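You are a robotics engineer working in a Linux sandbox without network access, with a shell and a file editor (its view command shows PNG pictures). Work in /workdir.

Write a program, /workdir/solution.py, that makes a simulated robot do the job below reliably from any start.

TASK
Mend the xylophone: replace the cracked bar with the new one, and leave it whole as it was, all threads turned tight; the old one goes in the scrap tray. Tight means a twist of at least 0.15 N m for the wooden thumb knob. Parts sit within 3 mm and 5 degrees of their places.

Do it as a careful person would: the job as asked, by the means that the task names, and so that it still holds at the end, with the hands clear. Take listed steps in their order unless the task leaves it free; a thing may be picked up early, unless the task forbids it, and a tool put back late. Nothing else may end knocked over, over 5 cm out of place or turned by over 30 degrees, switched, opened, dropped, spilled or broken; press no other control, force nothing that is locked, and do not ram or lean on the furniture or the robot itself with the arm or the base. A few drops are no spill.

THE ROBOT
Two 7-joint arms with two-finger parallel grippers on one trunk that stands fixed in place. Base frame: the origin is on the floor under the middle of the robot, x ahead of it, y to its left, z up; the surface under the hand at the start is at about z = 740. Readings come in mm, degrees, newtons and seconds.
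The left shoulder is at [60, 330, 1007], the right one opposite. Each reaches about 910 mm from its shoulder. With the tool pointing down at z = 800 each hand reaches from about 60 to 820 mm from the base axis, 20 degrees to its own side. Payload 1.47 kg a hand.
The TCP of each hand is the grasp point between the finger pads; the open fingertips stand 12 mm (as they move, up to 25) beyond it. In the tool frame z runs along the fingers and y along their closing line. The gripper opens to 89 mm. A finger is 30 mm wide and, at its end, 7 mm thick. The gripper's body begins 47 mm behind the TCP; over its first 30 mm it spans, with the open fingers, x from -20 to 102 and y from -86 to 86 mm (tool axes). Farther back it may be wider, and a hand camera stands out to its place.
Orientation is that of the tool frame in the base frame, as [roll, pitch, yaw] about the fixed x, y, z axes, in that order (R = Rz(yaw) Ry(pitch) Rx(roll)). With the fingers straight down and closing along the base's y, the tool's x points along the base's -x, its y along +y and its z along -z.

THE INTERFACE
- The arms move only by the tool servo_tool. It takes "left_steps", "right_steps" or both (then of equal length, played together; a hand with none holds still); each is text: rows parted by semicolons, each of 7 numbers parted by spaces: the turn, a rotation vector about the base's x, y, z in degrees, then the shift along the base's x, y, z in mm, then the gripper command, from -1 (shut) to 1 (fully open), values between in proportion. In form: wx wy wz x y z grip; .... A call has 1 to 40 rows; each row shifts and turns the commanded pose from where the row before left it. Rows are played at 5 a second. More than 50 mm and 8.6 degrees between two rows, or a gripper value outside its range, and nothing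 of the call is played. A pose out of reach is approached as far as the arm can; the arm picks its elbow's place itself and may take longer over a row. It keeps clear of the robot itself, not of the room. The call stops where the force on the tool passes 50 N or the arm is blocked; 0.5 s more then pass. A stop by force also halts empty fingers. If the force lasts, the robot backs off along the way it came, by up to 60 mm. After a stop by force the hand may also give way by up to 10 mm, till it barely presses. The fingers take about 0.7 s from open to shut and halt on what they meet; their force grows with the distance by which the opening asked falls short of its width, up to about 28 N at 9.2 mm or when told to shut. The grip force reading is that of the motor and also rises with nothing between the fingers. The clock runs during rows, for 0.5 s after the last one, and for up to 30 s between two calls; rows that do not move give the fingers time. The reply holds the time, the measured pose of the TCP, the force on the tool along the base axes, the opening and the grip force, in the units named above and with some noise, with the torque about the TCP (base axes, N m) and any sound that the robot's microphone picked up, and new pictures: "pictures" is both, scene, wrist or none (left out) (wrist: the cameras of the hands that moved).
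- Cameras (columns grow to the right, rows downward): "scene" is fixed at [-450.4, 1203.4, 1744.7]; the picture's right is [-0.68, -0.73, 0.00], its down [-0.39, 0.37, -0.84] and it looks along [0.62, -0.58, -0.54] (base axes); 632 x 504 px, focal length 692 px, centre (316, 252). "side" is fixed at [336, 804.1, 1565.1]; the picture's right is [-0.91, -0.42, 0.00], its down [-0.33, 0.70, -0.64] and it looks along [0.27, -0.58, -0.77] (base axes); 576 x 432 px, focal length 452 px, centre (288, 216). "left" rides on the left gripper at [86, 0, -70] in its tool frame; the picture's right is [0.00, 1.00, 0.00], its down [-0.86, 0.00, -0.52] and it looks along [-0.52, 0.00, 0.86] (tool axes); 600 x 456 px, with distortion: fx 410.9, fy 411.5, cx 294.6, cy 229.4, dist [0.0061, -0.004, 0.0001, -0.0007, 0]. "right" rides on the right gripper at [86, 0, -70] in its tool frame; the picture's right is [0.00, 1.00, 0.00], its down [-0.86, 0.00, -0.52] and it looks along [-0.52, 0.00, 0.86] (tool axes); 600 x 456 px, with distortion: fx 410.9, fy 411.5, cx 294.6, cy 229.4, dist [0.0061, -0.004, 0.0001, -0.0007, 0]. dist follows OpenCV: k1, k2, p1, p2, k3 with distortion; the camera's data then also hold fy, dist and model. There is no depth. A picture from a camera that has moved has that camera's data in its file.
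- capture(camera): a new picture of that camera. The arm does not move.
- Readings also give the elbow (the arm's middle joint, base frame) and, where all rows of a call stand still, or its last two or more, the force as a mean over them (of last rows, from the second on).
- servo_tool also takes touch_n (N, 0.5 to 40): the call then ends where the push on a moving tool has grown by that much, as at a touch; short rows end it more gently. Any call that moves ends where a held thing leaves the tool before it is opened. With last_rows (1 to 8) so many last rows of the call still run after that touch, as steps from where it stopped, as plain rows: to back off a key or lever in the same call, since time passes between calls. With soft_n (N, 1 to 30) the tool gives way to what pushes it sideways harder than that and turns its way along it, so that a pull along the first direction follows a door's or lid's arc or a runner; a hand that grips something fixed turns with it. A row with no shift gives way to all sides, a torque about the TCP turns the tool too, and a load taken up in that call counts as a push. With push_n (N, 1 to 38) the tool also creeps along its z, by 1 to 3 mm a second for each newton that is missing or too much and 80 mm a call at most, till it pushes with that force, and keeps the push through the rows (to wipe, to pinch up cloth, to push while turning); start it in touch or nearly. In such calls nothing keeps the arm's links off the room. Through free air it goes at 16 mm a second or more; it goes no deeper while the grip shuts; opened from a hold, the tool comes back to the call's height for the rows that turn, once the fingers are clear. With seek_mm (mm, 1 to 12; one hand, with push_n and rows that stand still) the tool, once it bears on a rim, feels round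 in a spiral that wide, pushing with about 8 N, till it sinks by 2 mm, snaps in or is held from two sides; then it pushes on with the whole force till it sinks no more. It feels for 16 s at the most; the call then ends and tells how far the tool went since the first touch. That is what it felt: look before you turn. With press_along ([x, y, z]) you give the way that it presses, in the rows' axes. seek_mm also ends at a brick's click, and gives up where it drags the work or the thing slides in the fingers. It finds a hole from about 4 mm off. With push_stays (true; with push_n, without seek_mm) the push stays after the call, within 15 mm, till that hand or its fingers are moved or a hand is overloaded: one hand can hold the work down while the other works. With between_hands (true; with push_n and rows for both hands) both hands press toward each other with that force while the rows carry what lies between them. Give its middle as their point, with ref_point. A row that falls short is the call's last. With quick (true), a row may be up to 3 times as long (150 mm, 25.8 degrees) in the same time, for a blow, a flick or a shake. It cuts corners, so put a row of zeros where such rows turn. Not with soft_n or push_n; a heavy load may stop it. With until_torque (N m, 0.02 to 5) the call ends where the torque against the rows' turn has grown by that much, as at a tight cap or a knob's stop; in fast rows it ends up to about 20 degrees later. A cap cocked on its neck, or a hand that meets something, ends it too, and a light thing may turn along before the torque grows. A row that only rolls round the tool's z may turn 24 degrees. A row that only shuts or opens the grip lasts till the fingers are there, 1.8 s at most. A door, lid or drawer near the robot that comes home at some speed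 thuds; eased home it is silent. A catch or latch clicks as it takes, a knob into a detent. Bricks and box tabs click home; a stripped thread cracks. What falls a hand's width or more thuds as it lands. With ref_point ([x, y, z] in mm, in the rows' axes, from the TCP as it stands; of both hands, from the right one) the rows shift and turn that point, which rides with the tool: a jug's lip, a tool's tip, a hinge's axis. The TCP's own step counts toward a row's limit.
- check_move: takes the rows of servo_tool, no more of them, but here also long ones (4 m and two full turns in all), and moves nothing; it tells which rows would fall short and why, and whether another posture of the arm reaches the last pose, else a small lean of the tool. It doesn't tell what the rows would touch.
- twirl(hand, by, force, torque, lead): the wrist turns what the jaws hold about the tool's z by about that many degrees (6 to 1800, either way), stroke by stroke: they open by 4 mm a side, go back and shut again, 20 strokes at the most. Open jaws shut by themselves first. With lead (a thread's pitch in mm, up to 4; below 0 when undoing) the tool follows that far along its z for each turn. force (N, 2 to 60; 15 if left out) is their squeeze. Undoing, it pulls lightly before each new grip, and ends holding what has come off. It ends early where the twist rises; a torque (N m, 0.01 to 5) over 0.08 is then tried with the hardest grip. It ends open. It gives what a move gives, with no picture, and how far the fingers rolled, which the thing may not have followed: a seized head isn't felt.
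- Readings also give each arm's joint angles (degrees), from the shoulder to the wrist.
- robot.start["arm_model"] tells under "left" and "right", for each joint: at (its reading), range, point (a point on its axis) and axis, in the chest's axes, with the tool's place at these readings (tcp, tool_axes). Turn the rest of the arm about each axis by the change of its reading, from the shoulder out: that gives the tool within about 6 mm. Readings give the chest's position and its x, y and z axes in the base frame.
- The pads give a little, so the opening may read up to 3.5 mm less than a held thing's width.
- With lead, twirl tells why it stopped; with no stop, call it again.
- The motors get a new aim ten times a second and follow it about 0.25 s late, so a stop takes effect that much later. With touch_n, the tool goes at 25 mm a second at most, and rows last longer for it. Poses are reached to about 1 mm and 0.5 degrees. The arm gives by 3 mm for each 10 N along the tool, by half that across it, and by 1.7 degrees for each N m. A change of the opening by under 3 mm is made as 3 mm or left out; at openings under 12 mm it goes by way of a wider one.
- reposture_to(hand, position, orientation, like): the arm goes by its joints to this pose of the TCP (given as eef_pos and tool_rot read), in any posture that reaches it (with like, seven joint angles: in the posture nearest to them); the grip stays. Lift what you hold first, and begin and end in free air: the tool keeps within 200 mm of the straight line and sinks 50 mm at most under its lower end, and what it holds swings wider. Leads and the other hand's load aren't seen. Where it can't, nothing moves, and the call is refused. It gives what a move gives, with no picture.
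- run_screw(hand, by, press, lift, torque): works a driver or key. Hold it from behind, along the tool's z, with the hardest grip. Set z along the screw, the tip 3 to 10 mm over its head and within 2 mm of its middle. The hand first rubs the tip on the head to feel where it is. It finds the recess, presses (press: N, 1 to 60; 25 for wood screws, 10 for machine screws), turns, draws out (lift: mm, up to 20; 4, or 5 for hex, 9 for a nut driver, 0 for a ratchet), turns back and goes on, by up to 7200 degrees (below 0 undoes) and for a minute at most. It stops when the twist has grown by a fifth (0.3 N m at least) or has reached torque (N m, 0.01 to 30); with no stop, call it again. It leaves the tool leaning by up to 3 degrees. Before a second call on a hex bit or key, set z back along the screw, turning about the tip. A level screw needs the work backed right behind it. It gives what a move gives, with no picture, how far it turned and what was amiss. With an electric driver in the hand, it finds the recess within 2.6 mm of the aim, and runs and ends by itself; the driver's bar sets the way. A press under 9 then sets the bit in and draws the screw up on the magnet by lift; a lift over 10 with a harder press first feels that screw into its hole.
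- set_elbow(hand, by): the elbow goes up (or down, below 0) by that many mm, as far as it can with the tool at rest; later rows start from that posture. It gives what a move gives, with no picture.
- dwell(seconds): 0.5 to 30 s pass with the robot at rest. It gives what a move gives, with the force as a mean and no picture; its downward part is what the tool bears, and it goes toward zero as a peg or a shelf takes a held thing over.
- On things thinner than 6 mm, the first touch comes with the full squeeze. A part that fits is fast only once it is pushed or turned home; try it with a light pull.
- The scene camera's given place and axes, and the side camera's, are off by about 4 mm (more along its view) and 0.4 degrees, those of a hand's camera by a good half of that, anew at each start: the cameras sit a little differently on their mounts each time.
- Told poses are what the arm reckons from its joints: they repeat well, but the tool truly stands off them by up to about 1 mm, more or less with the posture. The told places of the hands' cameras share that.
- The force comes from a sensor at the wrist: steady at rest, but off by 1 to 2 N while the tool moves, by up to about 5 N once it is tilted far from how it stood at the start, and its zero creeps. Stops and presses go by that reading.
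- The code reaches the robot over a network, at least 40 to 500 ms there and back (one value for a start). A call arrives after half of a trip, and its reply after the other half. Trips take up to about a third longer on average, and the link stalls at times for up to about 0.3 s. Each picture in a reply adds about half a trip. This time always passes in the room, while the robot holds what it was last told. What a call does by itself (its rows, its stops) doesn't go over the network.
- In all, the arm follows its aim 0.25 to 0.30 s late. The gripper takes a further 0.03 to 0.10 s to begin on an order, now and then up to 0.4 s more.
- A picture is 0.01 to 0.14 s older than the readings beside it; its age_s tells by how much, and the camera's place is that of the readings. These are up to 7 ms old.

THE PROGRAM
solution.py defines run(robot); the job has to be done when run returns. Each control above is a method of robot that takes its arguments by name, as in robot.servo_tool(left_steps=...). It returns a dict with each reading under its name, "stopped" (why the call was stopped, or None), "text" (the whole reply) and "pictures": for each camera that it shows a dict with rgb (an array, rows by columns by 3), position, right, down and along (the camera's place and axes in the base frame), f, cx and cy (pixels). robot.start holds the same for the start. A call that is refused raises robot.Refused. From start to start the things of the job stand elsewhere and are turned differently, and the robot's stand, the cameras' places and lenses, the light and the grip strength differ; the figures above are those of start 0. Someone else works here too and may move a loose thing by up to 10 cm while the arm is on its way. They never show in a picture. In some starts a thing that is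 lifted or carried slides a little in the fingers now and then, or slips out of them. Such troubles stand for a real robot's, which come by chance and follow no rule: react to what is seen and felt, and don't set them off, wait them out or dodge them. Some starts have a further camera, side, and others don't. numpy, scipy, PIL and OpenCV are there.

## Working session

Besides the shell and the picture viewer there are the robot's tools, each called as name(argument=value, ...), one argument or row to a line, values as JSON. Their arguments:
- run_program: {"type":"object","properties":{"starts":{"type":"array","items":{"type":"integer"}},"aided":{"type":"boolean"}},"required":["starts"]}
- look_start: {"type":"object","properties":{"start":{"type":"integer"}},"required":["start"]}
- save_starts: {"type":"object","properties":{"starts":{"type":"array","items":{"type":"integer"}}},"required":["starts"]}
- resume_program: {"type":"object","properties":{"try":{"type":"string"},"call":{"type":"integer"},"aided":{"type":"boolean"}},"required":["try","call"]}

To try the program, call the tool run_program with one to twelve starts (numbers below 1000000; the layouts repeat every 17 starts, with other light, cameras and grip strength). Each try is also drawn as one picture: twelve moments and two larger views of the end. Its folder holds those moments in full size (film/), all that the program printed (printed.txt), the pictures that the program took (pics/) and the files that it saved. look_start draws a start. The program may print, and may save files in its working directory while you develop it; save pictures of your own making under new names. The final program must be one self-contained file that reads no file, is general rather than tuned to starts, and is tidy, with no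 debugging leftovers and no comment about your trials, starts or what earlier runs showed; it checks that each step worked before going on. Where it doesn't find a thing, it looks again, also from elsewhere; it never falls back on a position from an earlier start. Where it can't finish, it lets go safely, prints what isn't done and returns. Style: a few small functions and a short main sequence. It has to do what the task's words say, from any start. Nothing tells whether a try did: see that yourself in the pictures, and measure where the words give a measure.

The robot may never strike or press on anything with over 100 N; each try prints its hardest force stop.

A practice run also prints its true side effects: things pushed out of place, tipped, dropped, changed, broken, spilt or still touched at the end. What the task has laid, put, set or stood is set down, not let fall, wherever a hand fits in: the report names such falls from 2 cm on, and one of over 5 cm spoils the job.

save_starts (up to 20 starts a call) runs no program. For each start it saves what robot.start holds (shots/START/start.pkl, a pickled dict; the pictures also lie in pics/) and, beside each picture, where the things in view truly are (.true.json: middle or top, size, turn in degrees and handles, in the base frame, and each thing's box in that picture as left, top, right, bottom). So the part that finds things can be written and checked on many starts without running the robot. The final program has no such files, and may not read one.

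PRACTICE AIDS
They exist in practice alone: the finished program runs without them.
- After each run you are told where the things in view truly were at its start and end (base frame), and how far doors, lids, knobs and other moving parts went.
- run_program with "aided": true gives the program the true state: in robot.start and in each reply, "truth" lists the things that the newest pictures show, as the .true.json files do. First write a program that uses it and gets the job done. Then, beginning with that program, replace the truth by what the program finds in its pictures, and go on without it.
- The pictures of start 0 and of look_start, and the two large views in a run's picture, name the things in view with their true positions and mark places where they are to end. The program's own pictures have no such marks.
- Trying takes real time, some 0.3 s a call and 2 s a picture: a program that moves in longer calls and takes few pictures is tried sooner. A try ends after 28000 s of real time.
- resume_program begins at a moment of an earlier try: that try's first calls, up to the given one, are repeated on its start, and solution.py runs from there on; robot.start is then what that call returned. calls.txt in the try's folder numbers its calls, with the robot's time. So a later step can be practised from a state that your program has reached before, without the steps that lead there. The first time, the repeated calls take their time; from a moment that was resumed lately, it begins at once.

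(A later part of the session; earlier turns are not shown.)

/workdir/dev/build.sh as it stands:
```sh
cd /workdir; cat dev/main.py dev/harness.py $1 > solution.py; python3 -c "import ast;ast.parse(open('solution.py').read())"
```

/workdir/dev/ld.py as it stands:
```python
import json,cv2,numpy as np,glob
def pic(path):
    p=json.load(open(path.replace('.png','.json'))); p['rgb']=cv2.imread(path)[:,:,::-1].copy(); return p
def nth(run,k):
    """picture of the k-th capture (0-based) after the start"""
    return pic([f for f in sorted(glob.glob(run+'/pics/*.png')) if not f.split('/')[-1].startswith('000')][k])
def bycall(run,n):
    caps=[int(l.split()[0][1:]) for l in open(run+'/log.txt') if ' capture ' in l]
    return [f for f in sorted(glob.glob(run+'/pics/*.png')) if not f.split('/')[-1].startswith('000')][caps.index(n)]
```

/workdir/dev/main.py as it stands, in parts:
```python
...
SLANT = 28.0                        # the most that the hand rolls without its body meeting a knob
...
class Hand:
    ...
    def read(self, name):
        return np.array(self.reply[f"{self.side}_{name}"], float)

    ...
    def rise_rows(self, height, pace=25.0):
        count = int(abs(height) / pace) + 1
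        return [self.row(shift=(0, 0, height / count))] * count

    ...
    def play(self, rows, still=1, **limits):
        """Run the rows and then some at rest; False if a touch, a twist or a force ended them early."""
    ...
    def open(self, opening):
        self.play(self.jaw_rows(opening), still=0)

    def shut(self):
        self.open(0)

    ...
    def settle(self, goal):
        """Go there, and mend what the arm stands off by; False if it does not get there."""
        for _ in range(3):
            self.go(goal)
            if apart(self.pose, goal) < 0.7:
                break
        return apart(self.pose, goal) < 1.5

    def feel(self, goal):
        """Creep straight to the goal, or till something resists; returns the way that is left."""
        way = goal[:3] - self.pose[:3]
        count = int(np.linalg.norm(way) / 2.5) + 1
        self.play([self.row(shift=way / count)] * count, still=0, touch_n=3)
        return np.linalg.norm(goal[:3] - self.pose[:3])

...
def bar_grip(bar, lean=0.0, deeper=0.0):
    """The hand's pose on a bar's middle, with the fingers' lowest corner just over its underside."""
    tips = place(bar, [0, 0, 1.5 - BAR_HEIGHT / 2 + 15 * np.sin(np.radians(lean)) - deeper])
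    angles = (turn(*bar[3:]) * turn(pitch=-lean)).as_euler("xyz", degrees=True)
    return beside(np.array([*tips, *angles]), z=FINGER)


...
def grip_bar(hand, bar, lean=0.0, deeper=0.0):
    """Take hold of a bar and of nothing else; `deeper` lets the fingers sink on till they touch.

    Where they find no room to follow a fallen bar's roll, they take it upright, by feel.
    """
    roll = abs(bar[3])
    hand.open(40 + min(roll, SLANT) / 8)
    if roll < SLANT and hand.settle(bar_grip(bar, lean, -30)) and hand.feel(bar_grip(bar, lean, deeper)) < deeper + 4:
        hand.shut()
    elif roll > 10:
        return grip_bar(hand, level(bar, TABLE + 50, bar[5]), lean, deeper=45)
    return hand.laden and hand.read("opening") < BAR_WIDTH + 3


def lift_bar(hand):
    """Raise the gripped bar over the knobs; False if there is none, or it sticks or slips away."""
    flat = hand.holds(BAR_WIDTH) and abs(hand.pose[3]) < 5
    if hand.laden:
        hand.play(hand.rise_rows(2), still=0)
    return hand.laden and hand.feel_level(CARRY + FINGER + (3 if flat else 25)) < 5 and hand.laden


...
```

run_program(
  starts=[1,111,130,131,132,133,134,135],
  aided=true,
)

```text
start 1: the program ran to its end; ended at 694 s after 287 calls; force stops 0; side effects: none; picture: runs/028_start1/film.png
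truly, at the start (base frame, mm): toy xylophone middle [676.0, 78.0, 765.0], turned -90.0 degrees; red bar middle [676.0, 186.0, 776.0], turned -90.0 degrees; orange bar middle [676.0, 132.0, 776.0], turned -90.0 degrees; yellow bar middle [676.0, 78.0, 776.0], turned -90.0 degrees; new bar middle [668.0, 365.0, 758.0], turned -100.0 degrees; blue bar middle [676.0, -30.0, 776.0], turned -90.0 degrees; wooden thumb knob middle [626.0, 186.0, 790.0], turned -90.0 degrees; wooden thumb knob middle [726.0, 186.0, 790.0], turned -90.0 degrees; wooden thumb knob middle [629.0, 132.0, 790.0], turned -90.0 degrees; wooden thumb knob middle [723.0, 132.0, 790.0], turned -90.0 degrees; wooden thumb knob middle [632.0, 78.0, 790.0], turned -90.0 degrees; wooden thumb knob middle [719.0, 78.0, 790.0], turned -90.0 degrees; wooden thumb knob middle [636.0, 24.0, 790.0], turned -90.0 degrees; wooden thumb knob middle [716.0, 24.0, 790.0], turned -90.0 degrees; wooden thumb knob middle [639.0, -30.0, 790.0], turned -90.0 degrees; wooden thumb knob middle [713.0, -30.0, 790.0], turned -90.0 degrees
truly, at the end (base frame, mm): toy xylophone middle [671.0, 79.0, 765.0], turned -92.0 degrees; red bar middle [674.0, 187.0, 776.0], turned -92.0 degrees; orange bar middle [673.0, 133.0, 776.0], turned -92.0 degrees; yellow bar middle [671.0, 79.0, 776.0], turned -92.0 degrees; new bar middle [670.0, 25.0, 776.0], turned -91.0 degrees; blue bar middle [668.0, -29.0, 776.0], turned -92.0 degrees; wooden thumb knob middle [624.0, 188.0, 790.0], turned -91.0 degrees; wooden thumb knob middle [724.0, 186.0, 790.0], turned -91.0 degrees; wooden thumb knob middle [626.0, 134.0, 790.0], turned -91.0 degrees; wooden thumb knob middle [719.0, 132.0, 790.0], turned -91.0 degrees; wooden thumb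 knob middle [628.0, 80.0, 790.0], turned -91.0 degrees; wooden thumb knob middle [715.0, 78.0, 790.0], turned -91.0 degrees; wooden thumb knob middle [629.0, 26.0, 790.0], turned 142.0 degrees; wooden thumb knob middle [710.0, 24.0, 790.0], turned 154.0 degrees; wooden thumb knob middle [631.0, -28.0, 790.0], turned -91.0 degrees; wooden thumb knob middle [705.0, -30.0, 790.0], turned -91.0 degrees
The xylophone is mended.

start 111: the program ran to its end; ended at 616 s after 277 calls; force stops 0; side effects: none; picture: runs/028_start111/film.png
truly, at the start (base frame, mm): toy xylophone middle [641.0, 113.0, 765.0], turned -90.0 degrees; red bar middle [641.0, 221.0, 776.0], turned -90.0 degrees; orange bar middle [641.0, 167.0, 776.0], turned -90.0 degrees; yellow bar middle [641.0, 113.0, 776.0], turned -90.0 degrees; new bar middle [636.0, 413.0, 758.0], turned -62.0 degrees; blue bar middle [641.0, 5.0, 776.0], turned -90.0 degrees; wooden thumb knob middle [591.0, 221.0, 790.0], turned -90.0 degrees; wooden thumb knob middle [690.0, 221.0, 790.0], turned -90.0 degrees; wooden thumb knob middle [594.0, 167.0, 790.0], turned -90.0 degrees; wooden thumb knob middle [687.0, 167.0, 790.0], turned -90.0 degrees; wooden thumb knob middle [597.0, 113.0, 790.0], turned -90.0 degrees; wooden thumb knob middle [684.0, 113.0, 790.0], turned -90.0 degrees; wooden thumb knob middle [600.0, 59.0, 790.0], turned -90.0 degrees; wooden thumb knob middle [681.0, 59.0, 790.0], turned -90.0 degrees; wooden thumb knob middle [603.0, 5.0, 790.0], turned -90.0 degrees; wooden thumb knob middle [678.0, 5.0, 790.0], turned -90.0 degrees
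truly, at the end (base frame, mm): toy xylophone middle [640.0, 112.0, 765.0], turned -91.0 degrees; red bar middle [641.0, 220.0, 776.0], turned -91.0 degrees; orange bar middle [641.0, 166.0, 776.0], turned -91.0 degrees; yellow bar middle [640.0, 112.0, 776.0], turned -91.0 degrees; new bar middle [640.0, 58.0, 776.0], turned -90.0 degrees; blue bar middle [639.0, 4.0, 776.0], turned -91.0 degrees; wooden thumb knob middle [591.0, 220.0, 790.0], turned -90.0 degrees; wooden thumb knob middle [691.0, 219.0, 790.0], turned -90.0 degrees; wooden thumb knob middle [594.0, 166.0, 790.0], turned -90.0 degrees; wooden thumb knob middle [687.0, 165.0, 790.0], turned -90.0 degrees; wooden thumb knob middle [597.0, 112.0, 790.0], turned -90.0 degrees; wooden thumb knob middle [684.0, 111.0, 790.0], turned -90.0 degrees; wooden thumb knob middle [599.0, 58.0, 790.0], turned 152.0 degrees; wooden thumb knob middle [680.0, 57.0, 790.0], turned 177.0 degrees; wooden thumb knob middle [602.0, 4.0, 790.0], turned -90.0 degrees; wooden thumb knob middle [677.0, 3.0, 790.0], turned -90.0 degrees
The xylophone is mended.

start 130: the program ran to its end; ended at 558 s after 255 calls; force stops 0; side effects: none; picture: runs/028_start130/film.png
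truly, at the start (base frame, mm): toy xylophone middle [535.0, 78.0, 765.0], turned -90.0 degrees; red bar middle [535.0, 186.0, 776.0], turned -90.0 degrees; orange bar middle [535.0, 132.0, 776.0], turned -90.0 degrees; yellow bar middle [535.0, 78.0, 776.0], turned -90.0 degrees; new bar middle [526.0, 366.0, 758.0], turned -82.0 degrees; blue bar middle [535.0, -30.0, 776.0], turned -90.0 degrees; wooden thumb knob middle [485.0, 186.0, 790.0], turned -90.0 degrees; wooden thumb knob middle [584.0, 186.0, 790.0], turned -90.0 degrees; wooden thumb knob middle [488.0, 132.0, 790.0], turned -90.0 degrees; wooden thumb knob middle [581.0, 132.0, 790.0], turned -90.0 degrees; wooden thumb knob middle [491.0, 78.0, 790.0], turned -90.0 degrees; wooden thumb knob middle [578.0, 78.0, 790.0], turned -90.0 degrees; wooden thumb knob middle [494.0, 24.0, 790.0], turned -90.0 degrees; wooden thumb knob middle [575.0, 24.0, 790.0], turned -90.0 degrees; wooden thumb knob middle [497.0, -30.0, 790.0], turned -90.0 degrees; wooden thumb knob middle [572.0, -30.0, 790.0], turned -90.0 degrees
truly, at the end (base frame, mm): toy xylophone middle [534.0, 80.0, 765.0], turned -91.0 degrees; red bar middle [535.0, 188.0, 776.0], turned -91.0 degrees; orange bar middle [535.0, 134.0, 776.0], turned -91.0 degrees; yellow bar middle [534.0, 80.0, 776.0], turned -91.0 degrees; new bar middle [534.0, 27.0, 776.0], turned -91.0 degrees; blue bar middle [533.0, -28.0, 776.0], turned -91.0 degrees; wooden thumb knob middle [485.0, 188.0, 790.0], turned -91.0 degrees; wooden thumb knob middle [585.0, 187.0, 790.0], turned -91.0 degrees; wooden thumb knob middle [488.0, 134.0, 790.0], turned -91.0 degrees; wooden thumb knob middle [581.0, 133.0, 790.0], turned -91.0 degrees; wooden thumb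 knob middle [490.0, 80.0, 790.0], turned -91.0 degrees; wooden thumb knob middle [577.0, 79.0, 790.0], turned -91.0 degrees; wooden thumb knob middle [493.0, 26.0, 790.0], turned 157.0 degrees; wooden thumb knob middle [574.0, 25.0, 790.0], turned 159.0 degrees; wooden thumb knob middle [495.0, -28.0, 790.0], turned -91.0 degrees; wooden thumb knob middle [570.0, -29.0, 790.0], turned -91.0 degrees
The xylophone is mended.

start 131: the program ran to its end; ended at 602 s after 257 calls; force stops 0; side effects: none; picture: runs/028_start131/film.png
truly, at the start (base frame, mm): toy xylophone middle [605.0, 149.0, 765.0], turned -90.0 degrees; red bar middle [605.0, 257.0, 776.0], turned -90.0 degrees; orange bar middle [605.0, 203.0, 776.0], turned -90.0 degrees; yellow bar middle [605.0, 149.0, 776.0], turned -90.0 degrees; new bar middle [610.0, 435.0, 758.0], turned -83.0 degrees; blue bar middle [605.0, 41.0, 776.0], turned -90.0 degrees; wooden thumb knob middle [555.0, 257.0, 790.0], turned -90.0 degrees; wooden thumb knob middle [655.0, 257.0, 790.0], turned -90.0 degrees; wooden thumb knob middle [559.0, 203.0, 790.0], turned -90.0 degrees; wooden thumb knob middle [652.0, 203.0, 790.0], turned -90.0 degrees; wooden thumb knob middle [562.0, 149.0, 790.0], turned -90.0 degrees; wooden thumb knob middle [649.0, 149.0, 790.0], turned -90.0 degrees; wooden thumb knob middle [565.0, 95.0, 790.0], turned -90.0 degrees; wooden thumb knob middle [646.0, 95.0, 790.0], turned -90.0 degrees; wooden thumb knob middle [568.0, 41.0, 790.0], turned -90.0 degrees; wooden thumb knob middle [643.0, 41.0, 790.0], turned -90.0 degrees
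truly, at the end (base frame, mm): toy xylophone middle [602.0, 149.0, 765.0], turned -91.0 degrees; red bar middle [604.0, 257.0, 776.0], turned -91.0 degrees; orange bar middle [603.0, 203.0, 776.0], turned -91.0 degrees; yellow bar middle [602.0, 149.0, 776.0], turned -91.0 degrees; new bar middle [602.0, 95.0, 776.0], turned -90.0 degrees; blue bar middle [601.0, 41.0, 776.0], turned -91.0 degrees; wooden thumb knob middle [554.0, 258.0, 790.0], turned -91.0 degrees; wooden thumb knob middle [654.0, 256.0, 790.0], turned -91.0 degrees; wooden thumb knob middle [557.0, 204.0, 790.0], turned -91.0 degrees; wooden thumb knob middle [650.0, 202.0, 790.0], turned -91.0 degrees; wooden thumb knob middle [559.0, 150.0, 790.0], turned -91.0 degrees; wooden thumb knob middle [646.0, 148.0, 790.0], turned -91.0 degrees; wooden thumb knob middle [561.0, 96.0, 790.0], turned 167.0 degrees; wooden thumb knob middle [642.0, 94.0, 790.0], turned 172.0 degrees; wooden thumb knob middle [564.0, 42.0, 790.0], turned -91.0 degrees; wooden thumb knob middle [638.0, 40.0, 790.0], turned -91.0 degrees
The xylophone is mended.

start 132: the program ran to its end; ended at 708 s after 288 calls; force stops 0; side effects: none; picture: runs/028_start132/film.png
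truly, at the start (base frame, mm): toy xylophone middle [711.0, 184.0, 765.0], turned -90.0 degrees; red bar middle [711.0, 292.0, 776.0], turned -90.0 degrees; orange bar middle [711.0, 238.0, 776.0], turned -90.0 degrees; yellow bar middle [711.0, 184.0, 776.0], turned -90.0 degrees; new bar middle [710.0, 469.0, 758.0], turned -100.0 degrees; blue bar middle [711.0, 76.0, 776.0], turned -90.0 degrees; wooden thumb knob middle [662.0, 292.0, 790.0], turned -90.0 degrees; wooden thumb knob middle [761.0, 292.0, 790.0], turned -90.0 degrees; wooden thumb knob middle [665.0, 238.0, 790.0], turned -90.0 degrees; wooden thumb knob middle [758.0, 238.0, 790.0], turned -90.0 degrees; wooden thumb knob middle [668.0, 184.0, 790.0], turned -90.0 degrees; wooden thumb knob middle [755.0, 184.0, 790.0], turned -90.0 degrees; wooden thumb knob middle [671.0, 130.0, 790.0], turned -90.0 degrees; wooden thumb knob middle [752.0, 130.0, 790.0], turned -90.0 degrees; wooden thumb knob middle [674.0, 76.0, 790.0], turned -90.0 degrees; wooden thumb knob middle [749.0, 76.0, 790.0], turned -90.0 degrees
truly, at the end (base frame, mm): toy xylophone middle [710.0, 181.0, 765.0], turned -90.0 degrees; red bar middle [710.0, 289.0, 776.0], turned -90.0 degrees; orange bar middle [710.0, 235.0, 776.0], turned -90.0 degrees; yellow bar middle [710.0, 181.0, 776.0], turned -90.0 degrees; new bar middle [710.0, 127.0, 776.0], turned -90.0 degrees; blue bar middle [710.0, 73.0, 776.0], turned -90.0 degrees; wooden thumb knob middle [660.0, 289.0, 790.0], turned -90.0 degrees; wooden thumb knob middle [759.0, 289.0, 790.0], turned -90.0 degrees; wooden thumb knob middle [663.0, 235.0, 790.0], turned -90.0 degrees; wooden thumb knob middle [756.0, 235.0, 790.0], turned -90.0 degrees; wooden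 thumb knob middle [666.0, 181.0, 790.0], turned -90.0 degrees; wooden thumb knob middle [753.0, 181.0, 790.0], turned -90.0 degrees; wooden thumb knob middle [670.0, 127.0, 790.0], turned 178.0 degrees; wooden thumb knob middle [750.0, 127.0, 790.0], turned -171.0 degrees; wooden thumb knob middle [673.0, 73.0, 790.0], turned -90.0 degrees; wooden thumb knob middle [747.0, 73.0, 790.0], turned -90.0 degrees
The xylophone is mended.

start 133: the program ran to its end; ended at 559 s after 255 calls; force stops 0; side effects: none; picture: runs/028_start133/film.png
truly, at the start (base frame, mm): toy xylophone middle [535.0, 78.0, 765.0], turned -90.0 degrees; red bar middle [535.0, 186.0, 776.0], turned -90.0 degrees; orange bar middle [535.0, 132.0, 776.0], turned -90.0 degrees; yellow bar middle [535.0, 78.0, 776.0], turned -90.0 degrees; new bar middle [531.0, 380.0, 758.0], turned -74.0 degrees; blue bar middle [535.0, -30.0, 776.0], turned -90.0 degrees; wooden thumb knob middle [485.0, 186.0, 790.0], turned -90.0 degrees; wooden thumb knob middle [584.0, 186.0, 790.0], turned -90.0 degrees; wooden thumb knob middle [488.0, 132.0, 790.0], turned -90.0 degrees; wooden thumb knob middle [581.0, 132.0, 790.0], turned -90.0 degrees; wooden thumb knob middle [491.0, 78.0, 790.0], turned -90.0 degrees; wooden thumb knob middle [578.0, 78.0, 790.0], turned -90.0 degrees; wooden thumb knob middle [494.0, 24.0, 790.0], turned -90.0 degrees; wooden thumb knob middle [575.0, 24.0, 790.0], turned -90.0 degrees; wooden thumb knob middle [497.0, -30.0, 790.0], turned -90.0 degrees; wooden thumb knob middle [572.0, -30.0, 790.0], turned -90.0 degrees
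truly, at the end (base frame, mm): toy xylophone middle [536.0, 80.0, 765.0], turned -90.0 degrees; red bar middle [536.0, 188.0, 776.0], turned -90.0 degrees; orange bar middle [536.0, 134.0, 776.0], turned -90.0 degrees; yellow bar middle [536.0, 80.0, 776.0], turned -90.0 degrees; new bar middle [537.0, 27.0, 776.0], turned -90.0 degrees; blue bar middle [536.0, -28.0, 776.0], turned -90.0 degrees; wooden thumb knob middle [486.0, 188.0, 790.0], turned -90.0 degrees; wooden thumb knob middle [586.0, 188.0, 790.0], turned -90.0 degrees; wooden thumb knob middle [489.0, 134.0, 790.0], turned -90.0 degrees; wooden thumb knob middle [583.0, 134.0, 790.0], turned -90.0 degrees; wooden thumb knob middle [492.0, 80.0, 790.0], turned -90.0 degrees; wooden thumb knob middle [579.0, 80.0, 790.0], turned -90.0 degrees; wooden thumb knob middle [496.0, 26.0, 790.0], turned 159.0 degrees; wooden thumb knob middle [576.0, 26.0, 790.0], turned 153.0 degrees; wooden thumb knob middle [499.0, -28.0, 790.0], turned -90.0 degrees; wooden thumb knob middle [573.0, -28.0, 790.0], turned -90.0 degrees
The xylophone is mended.

start 134: the program ran to its end; ended at 721 s after 296 calls; force stops 0; side effects: none; picture: runs/028_start134/film.png
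truly, at the start (base frame, mm): toy xylophone middle [641.0, 43.0, 765.0], turned -90.0 degrees; red bar middle [641.0, 151.0, 776.0], turned -90.0 degrees; orange bar middle [641.0, 97.0, 776.0], turned -90.0 degrees; yellow bar middle [641.0, 43.0, 776.0], turned -90.0 degrees; new bar middle [626.0, 341.0, 758.0], turned -106.0 degrees; blue bar middle [641.0, -65.0, 776.0], turned -90.0 degrees; wooden thumb knob middle [591.0, 151.0, 790.0], turned -90.0 degrees; wooden thumb knob middle [690.0, 151.0, 790.0], turned -90.0 degrees; wooden thumb knob middle [594.0, 97.0, 790.0], turned -90.0 degrees; wooden thumb knob middle [687.0, 97.0, 790.0], turned -90.0 degrees; wooden thumb knob middle [597.0, 43.0, 790.0], turned -90.0 degrees; wooden thumb knob middle [684.0, 43.0, 790.0], turned -90.0 degrees; wooden thumb knob middle [600.0, -11.0, 790.0], turned -90.0 degrees; wooden thumb knob middle [681.0, -11.0, 790.0], turned -90.0 degrees; wooden thumb knob middle [603.0, -65.0, 790.0], turned -90.0 degrees; wooden thumb knob middle [678.0, -65.0, 790.0], turned -90.0 degrees
truly, at the end (base frame, mm): toy xylophone middle [639.0, 37.0, 765.0], turned -90.0 degrees; red bar middle [640.0, 145.0, 776.0], turned -90.0 degrees; orange bar middle [640.0, 91.0, 776.0], turned -90.0 degrees; yellow bar middle [639.0, 37.0, 776.0], turned -90.0 degrees; new bar middle [639.0, -17.0, 776.0], turned -89.0 degrees; blue bar middle [638.0, -71.0, 776.0], turned -90.0 degrees; wooden thumb knob middle [590.0, 146.0, 790.0], turned -90.0 degrees; wooden thumb knob middle [690.0, 145.0, 790.0], turned -90.0 degrees; wooden thumb knob middle [593.0, 92.0, 790.0], turned -90.0 degrees; wooden thumb knob middle [686.0, 91.0, 790.0], turned -90.0 degrees; wooden thumb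 knob middle [596.0, 38.0, 790.0], turned -90.0 degrees; wooden thumb knob middle [683.0, 37.0, 790.0], turned -90.0 degrees; wooden thumb knob middle [598.0, -17.0, 790.0], turned 166.0 degrees; wooden thumb knob middle [679.0, -17.0, 790.0], turned 138.0 degrees; wooden thumb knob middle [601.0, -71.0, 790.0], turned -90.0 degrees; wooden thumb knob middle [676.0, -71.0, 790.0], turned -90.0 degrees
The xylophone is mended.

start 135: the program ran to its end; ended at 609 s after 263 calls; force stops 0; side effects: none; picture: runs/028_start135/film.png
truly, at the start (base frame, mm): toy xylophone middle [641.0, 113.0, 765.0], turned -90.0 degrees; red bar middle [641.0, 221.0, 776.0], turned -90.0 degrees; orange bar middle [641.0, 167.0, 776.0], turned -90.0 degrees; yellow bar middle [641.0, 113.0, 776.0], turned -90.0 degrees; new bar middle [621.0, 404.0, 758.0], turned -85.0 degrees; blue bar middle [641.0, 5.0, 776.0], turned -90.0 degrees; wooden thumb knob middle [591.0, 221.0, 790.0], turned -90.0 degrees; wooden thumb knob middle [690.0, 221.0, 790.0], turned -90.0 degrees; wooden thumb knob middle [594.0, 167.0, 790.0], turned -90.0 degrees; wooden thumb knob middle [687.0, 167.0, 790.0], turned -90.0 degrees; wooden thumb knob middle [597.0, 113.0, 790.0], turned -90.0 degrees; wooden thumb knob middle [684.0, 113.0, 790.0], turned -90.0 degrees; wooden thumb knob middle [600.0, 59.0, 790.0], turned -90.0 degrees; wooden thumb knob middle [681.0, 59.0, 790.0], turned -90.0 degrees; wooden thumb knob middle [603.0, 5.0, 790.0], turned -90.0 degrees; wooden thumb knob middle [678.0, 5.0, 790.0], turned -90.0 degrees
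truly, at the end (base frame, mm): toy xylophone middle [639.0, 115.0, 765.0], turned -90.0 degrees; red bar middle [640.0, 223.0, 776.0], turned -90.0 degrees; orange bar middle [640.0, 169.0, 776.0], turned -90.0 degrees; yellow bar middle [639.0, 115.0, 776.0], turned -90.0 degrees; new bar middle [639.0, 61.0, 776.0], turned -90.0 degrees; blue bar middle [638.0, 7.0, 776.0], turned -90.0 degrees; wooden thumb knob middle [590.0, 223.0, 790.0], turned -90.0 degrees; wooden thumb knob middle [690.0, 222.0, 790.0], turned -90.0 degrees; wooden thumb knob middle [593.0, 169.0, 790.0], turned -90.0 degrees; wooden thumb knob middle [686.0, 168.0, 790.0], turned -90.0 degrees; wooden thumb knob middle [596.0, 115.0, 790.0], turned -90.0 degrees; wooden thumb knob middle [683.0, 114.0, 790.0], turned -90.0 degrees; wooden thumb knob middle [598.0, 61.0, 790.0], turned 157.0 degrees; wooden thumb knob middle [679.0, 60.0, 790.0], turned 163.0 degrees; wooden thumb knob middle [601.0, 7.0, 790.0], turned -90.0 degrees; wooden thumb knob middle [676.0, 6.0, 790.0], turned -90.0 degrees
The xylophone is mended.
```

```bash
cd /workdir; cp dev/main.py dev/main_028.py; python3 dev/sumry.py '028_*'; python3 dev/gath.py '028_*' | tr -d '\n' | sed 's/028_/\n028_/g'; echo; python3 dev/sum2.py '028_*' | cut -c1-260
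```

```text
028_start1 J1max 53 | slide@16 reposr@118 slide@278 
028_start111 J1max 58 | reposr@109 pick_knob=F@219 
028_start130 J1max 98 |  
028_start131 J1max 75 |  
028_start132 J1max 53 | slide@16 pick_knob=F@222 slide@280 
028_start133 J1max 88 |  
028_start134 J1max 55 | slide@16 reposr@118 pick_knob=F@179 slide@288 
028_start135 J1max 59 | reposr@108 

028_start1 [z776 r-0 tip772 op34] [z776 r-0 tip771 op34] liftT     NEW [z758 r0 tip749 op34] liftT seatT [z776 r-0 tip771 op34]
028_start111 [z776 r0 tip772 op34] liftT     NEW [z757 r0 tip748 op34] liftT seatT
028_start130 [z776 r0 tip772 op34] liftT     NEW [z758 r0 tip748 op34] liftT seatT
028_start131 [z776 r-0 tip771 op34] liftT     NEW [z757 r0 tip748 op34] liftT seatT
028_start132 [z776 r0 tip772 op34] [z776 r0 tip775 op34] liftT     NEW [z757 r0 tip748 op34] liftT seatT [z776 r0 tip772 op34]
028_start133 [z776 r0 tip771 op34] liftT     NEW [z757 r0 tip748 op34] liftT seatT
028_start134 [z776 r-0 tip772 op34] [z776 r-0 tip772 op34] liftT     NEW [z757 r0 tip749 op34] liftT seatT [z776 r-0 tip771 op34]
028_start135 [z776 r0 tip772 op34] liftT     NEW [z757 r0 tip747 op34] liftT seatT
028_start1 seat n=2 [0.8, -0.4, -0.4, 0.8] st1 st1 u8 u8 sd1 T-0.14,0.03 sd1 T-0.18,0.07
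028_start111 seat n=1 [0.7, 0.0, 0.9, -0.0] st1 st1 u8 u8 sd1 T-0.15,0.0 sd1 T-0.18,0.02
028_start130 seat n=1 [0.2, 0.7, 0.5, 0.5] st1 st1 u8 u8 sd1 T-0.15,0.12 sd1 T-0.15,0.06
028_start131 seat n=2 [-0.2, 0.0, 0.6, 0.6] st1 st1 u8 u8 sd1 T-0.14,0.06 sd1 T-0.12,0.11
028_start132 seat n=2 [0.4, -0.2, 0.3, 0.6] st1 st1 u8 u8 sd1 T-0.17,0.0 sd1 T-0.15,0.15
028_start133 seat n=2 [-0.0, -0.4, 0.7, 0.5] st1 st1 u8 u8 sd1 T-0.12,0.2 sd1 T-0.08,0.1
028_start134 seat n=2 [-0.1, -0.8, -0.4, 0.4] st1 st1 u8 u8 sd1 T-0.12,0.13 sd1 T-0.14,0.0
028_start135 seat n=1 [0.1, 0.3, 0.4, 0.5] st1 st1 u8 u8 sd1 T-0.11,0.06 sd1 T-0.13,0.05
```

View /workdir/runs/028_start132/film.png

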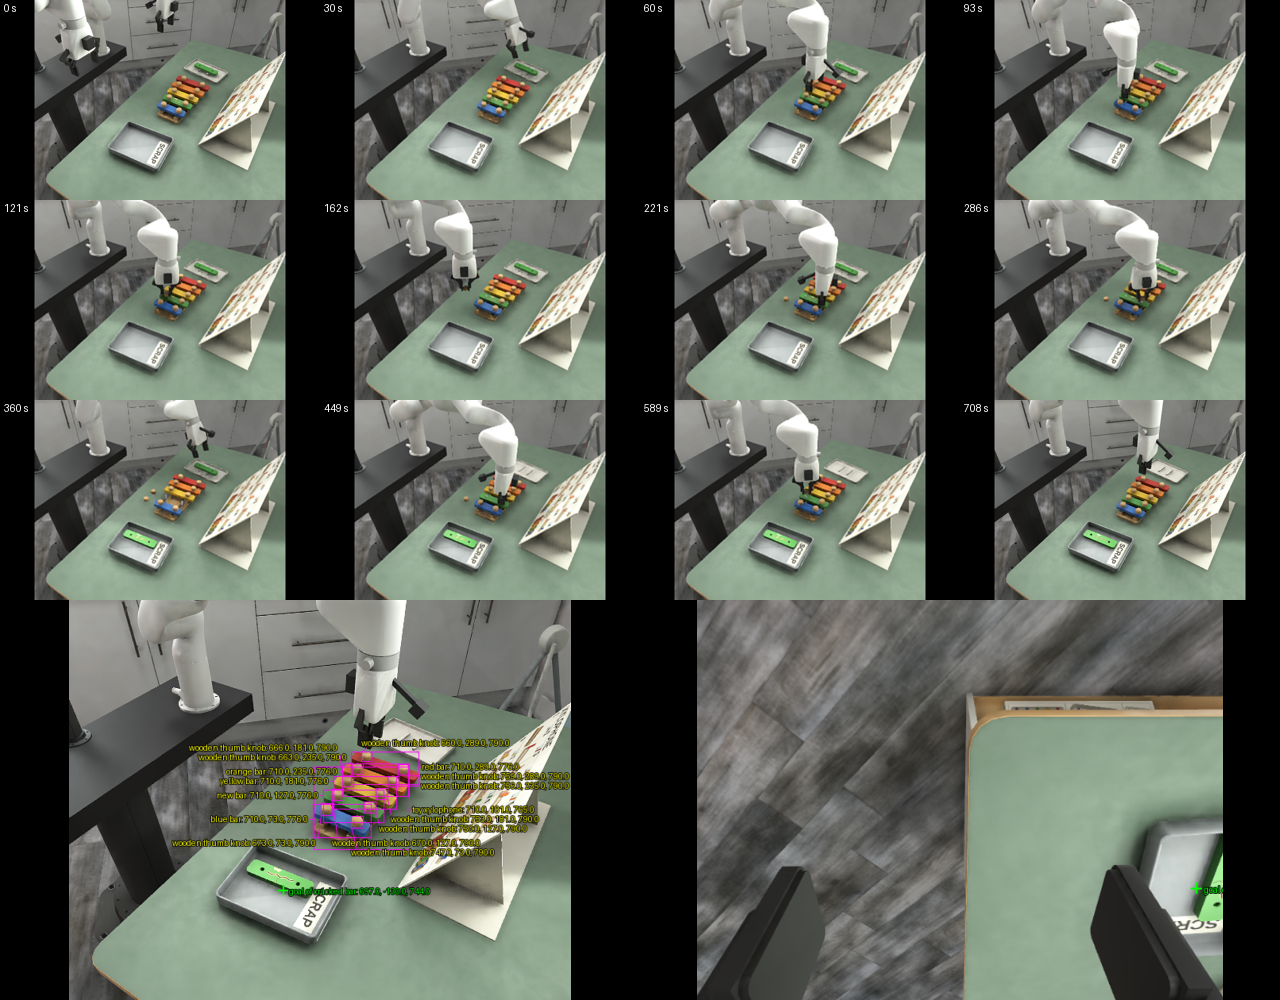

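```bash
cd /workdir; for r in runs/*_start1 runs/*_start111; do [ -f $r/log.txt ] && echo $r $(grep -c "> lift_bar" $r/log.txt) $(grep -c -i "left the\|leaves\|slip\|no longer" $r/log.txt); done; grep -h -i "STOP" runs/021_start111/log.txt | grep -v "changed by as much\|torque grew" | cut -c1-260; grep -A3 "> lift_bar" runs/028_start111/log.txt | cut -c1-150
```

```text
runs/010_start1 0 1
runs/013_start1 0 0
runs/018_start1 3 1
runs/020_start1 3 1
runs/028_start1 2 0
runs/021_start111 4 2
runs/028_start111 2 0
  #126 298.2 servo r 15 d 0.0 0.0 36.1 0.0 | p 639.3 58.5 826.0 r -179.9 0.0 -0.8 J 28 57 11 38 F -0.2 -0.1 0.0 T 0.0 op 0.0 STOP stopped in row 13 (right hand): the held thing left the tool; the commanded pose is now the measured one
  #138 318.0 servo r 15 d 0.0 0.0 36.1 0.0 | p 639.8 57.9 832.8 r 179.8 0.2 -0.7 J 28 57 10 38 F -0.1 -0.5 0.1 T 0.01 op 0.0 STOP stopped in row 15 (right hand): the held thing left the tool; the commanded pose is now the measured one
 > lift_bar (right) 
  #127 298.7 servo r 1 d 0.0 0.0 2.0 0.0 | p 640.2 59.5 798.3 r -180.0 0.1 -0.6 J 25 60 16 40 F 0.1 -0.2 -0.3 T 0.01 op 33.9 
  #128 302.3 servo r 15 d 0.0 0.0 35.7 0.0 | p 640.3 59.4 834.4 r -180.0 0.1 -0.6 J 25 58 16 40 F -0.1 -0.2 -0.4 T 0.0 op 33.9 
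 < lift_bar  = True
--
 > lift_bar (left) 
  #148 338.5 servo l 1 d 0.0 0.0 2.0 0.0 | p 635.7 413.0 775.5 r 180.0 0.1 27.7 J 8 37 -19 8 F -0.7 -0.2 -0.1 T -0.01 op 33.9 
  #149 344.0 servo l 24 d 0.0 0.0 58.5 0.0 | p 636.0 412.8 833.1 r 179.9 0.1 27.7 J 9 31 -21 10 F -0.2 0.0 -0.8 T -0.01 op 33.9 
 < lift_bar  = True
```

```bash
cd /workdir; python3 - <<'EOF'
s=open('dev/main.py').read()
def rep(a,b,n=1):
    global s
    assert s.count(a)==n,(a,s.count(a)); s=s.replace(a,b)
rep('''    if hand.laden:
        hand.play(hand.rise_rows(2), still=0)
''','')
rep('''    if roll < SLANT and hand.settle(bar_grip(bar, lean, -30)) and hand.feel(bar_grip(bar, lean, deeper)) < deeper + 4:
        hand.shut()
''','''    if roll < SLANT and hand.settle(bar_grip(bar, lean, -30)) and hand.feel(bar_grip(bar, lean, deeper)) < deeper + 4:
        idle = hand.read("ft_force")[2]
        hand.shut()
        if hand.read("ft_force")[2] - idle > 1.5:       # the closing fingers reach farther, and press
            hand.play(hand.rise_rows(2))
''')
open('dev/main.py','w').write(s)
EOF
grep -h -B1 "< grip_bar  = True" runs/028_*/log.txt runs/027_*/log.txt | grep servo | sed 's/.* F \(\S*\) \(\S*\) \(\S*\) T.*op \(\S*\).*/\3/' | tr '\n' ' '; sh dev/build.sh
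```

```text
0.1 0.0 1.0 1.1 0.3 0.6 0.3 0.2 0.2 0.5 0.0 0.1 0.5 0.8 0.3 0.3 1.0 1.1 0.2 2.0 0.5 0.2 0.4 3.3 0.0 0.0 1.6 0.6 1.8 0.4 0.4 -1.0 0.0 3.5 0.0 0.4 0.5 3.0 0.4 0.6 2.4 0.7 0.1 1.4 -0.3 
```

run_program(
  starts=[1,111],
  aided=true,
)

```text
start 1: the program ran to its end; ended at 700 s after 286 calls; force stops 0; side effects: none; picture: runs/029_start1/film.png
truly, at the start (base frame, mm): toy xylophone middle [676.0, 78.0, 765.0], turned -90.0 degrees; red bar middle [676.0, 186.0, 776.0], turned -90.0 degrees; orange bar middle [676.0, 132.0, 776.0], turned -90.0 degrees; yellow bar middle [676.0, 78.0, 776.0], turned -90.0 degrees; new bar middle [668.0, 365.0, 758.0], turned -100.0 degrees; blue bar middle [676.0, -30.0, 776.0], turned -90.0 degrees; wooden thumb knob middle [626.0, 186.0, 790.0], turned -90.0 degrees; wooden thumb knob middle [726.0, 186.0, 790.0], turned -90.0 degrees; wooden thumb knob middle [629.0, 132.0, 790.0], turned -90.0 degrees; wooden thumb knob middle [723.0, 132.0, 790.0], turned -90.0 degrees; wooden thumb knob middle [632.0, 78.0, 790.0], turned -90.0 degrees; wooden thumb knob middle [719.0, 78.0, 790.0], turned -90.0 degrees; wooden thumb knob middle [636.0, 24.0, 790.0], turned -90.0 degrees; wooden thumb knob middle [716.0, 24.0, 790.0], turned -90.0 degrees; wooden thumb knob middle [639.0, -30.0, 790.0], turned -90.0 degrees; wooden thumb knob middle [713.0, -30.0, 790.0], turned -90.0 degrees
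truly, at the end (base frame, mm): toy xylophone middle [674.0, 80.0, 765.0], turned -91.0 degrees; red bar middle [675.0, 188.0, 776.0], turned -91.0 degrees; orange bar middle [674.0, 134.0, 776.0], turned -91.0 degrees; yellow bar middle [674.0, 80.0, 776.0], turned -91.0 degrees; new bar middle [672.0, 25.0, 776.0], turned -91.0 degrees; blue bar middle [672.0, -28.0, 776.0], turned -91.0 degrees; wooden thumb knob middle [626.0, 188.0, 790.0], turned -91.0 degrees; wooden thumb knob middle [725.0, 187.0, 790.0], turned -91.0 degrees; wooden thumb knob middle [628.0, 134.0, 790.0], turned -91.0 degrees; wooden thumb knob middle [721.0, 133.0, 790.0], turned -91.0 degrees; wooden thumb knob middle [630.0, 80.0, 790.0], turned -91.0 degrees; wooden thumb knob middle [717.0, 79.0, 790.0], turned -91.0 degrees; wooden thumb knob middle [632.0, 26.0, 790.0], turned 149.0 degrees; wooden thumb knob middle [713.0, 25.0, 790.0], turned 155.0 degrees; wooden thumb knob middle [634.0, -28.0, 790.0], turned -91.0 degrees; wooden thumb knob middle [709.0, -29.0, 790.0], turned -91.0 degrees
The xylophone is mended.

start 111: the program ran to its end; ended at 676 s after 318 calls; force stops 1, the hardest at 52 N; side effects: none; picture: runs/029_start111/film.png
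truly, at the start (base frame, mm): toy xylophone middle [641.0, 113.0, 765.0], turned -90.0 degrees; red bar middle [641.0, 221.0, 776.0], turned -90.0 degrees; orange bar middle [641.0, 167.0, 776.0], turned -90.0 degrees; yellow bar middle [641.0, 113.0, 776.0], turned -90.0 degrees; new bar middle [636.0, 413.0, 758.0], turned -62.0 degrees; blue bar middle [641.0, 5.0, 776.0], turned -90.0 degrees; wooden thumb knob middle [591.0, 221.0, 790.0], turned -90.0 degrees; wooden thumb knob middle [690.0, 221.0, 790.0], turned -90.0 degrees; wooden thumb knob middle [594.0, 167.0, 790.0], turned -90.0 degrees; wooden thumb knob middle [687.0, 167.0, 790.0], turned -90.0 degrees; wooden thumb knob middle [597.0, 113.0, 790.0], turned -90.0 degrees; wooden thumb knob middle [684.0, 113.0, 790.0], turned -90.0 degrees; wooden thumb knob middle [600.0, 59.0, 790.0], turned -90.0 degrees; wooden thumb knob middle [681.0, 59.0, 790.0], turned -90.0 degrees; wooden thumb knob middle [603.0, 5.0, 790.0], turned -90.0 degrees; wooden thumb knob middle [678.0, 5.0, 790.0], turned -90.0 degrees
truly, at the end (base frame, mm): toy xylophone middle [556.0, 74.0, 765.0], turned -95.0 degrees; red bar middle [566.0, 182.0, 776.0], turned -95.0 degrees; orange bar middle [561.0, 128.0, 776.0], turned -95.0 degrees; yellow bar middle [556.0, 74.0, 776.0], turned -95.0 degrees; new bar middle [552.0, 21.0, 776.0], turned -96.0 degrees; blue bar middle [546.0, -33.0, 776.0], turned -95.0 degrees; wooden thumb knob middle [517.0, 186.0, 790.0], turned -95.0 degrees; wooden thumb knob middle [616.0, 177.0, 790.0], turned -95.0 degrees; wooden thumb knob middle [515.0, 132.0, 790.0], turned -95.0 degrees; wooden thumb knob middle [608.0, 124.0, 790.0], turned -95.0 degrees; wooden thumb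 knob middle [513.0, 78.0, 790.0], turned -95.0 degrees; wooden thumb knob middle [600.0, 70.0, 790.0], turned -95.0 degrees; wooden thumb knob middle [511.0, 24.0, 796.0], turned -146.0 degrees; wooden thumb knob middle [591.0, 17.0, 790.0], turned 157.0 degrees; wooden thumb knob middle [509.0, -30.0, 790.0], turned -95.0 degrees; wooden thumb knob middle [583.0, -37.0, 790.0], turned -95.0 degrees
Stopped: the knob was not found. Not done: screwing the near knob tight, putting the xylophone back in its place.
```

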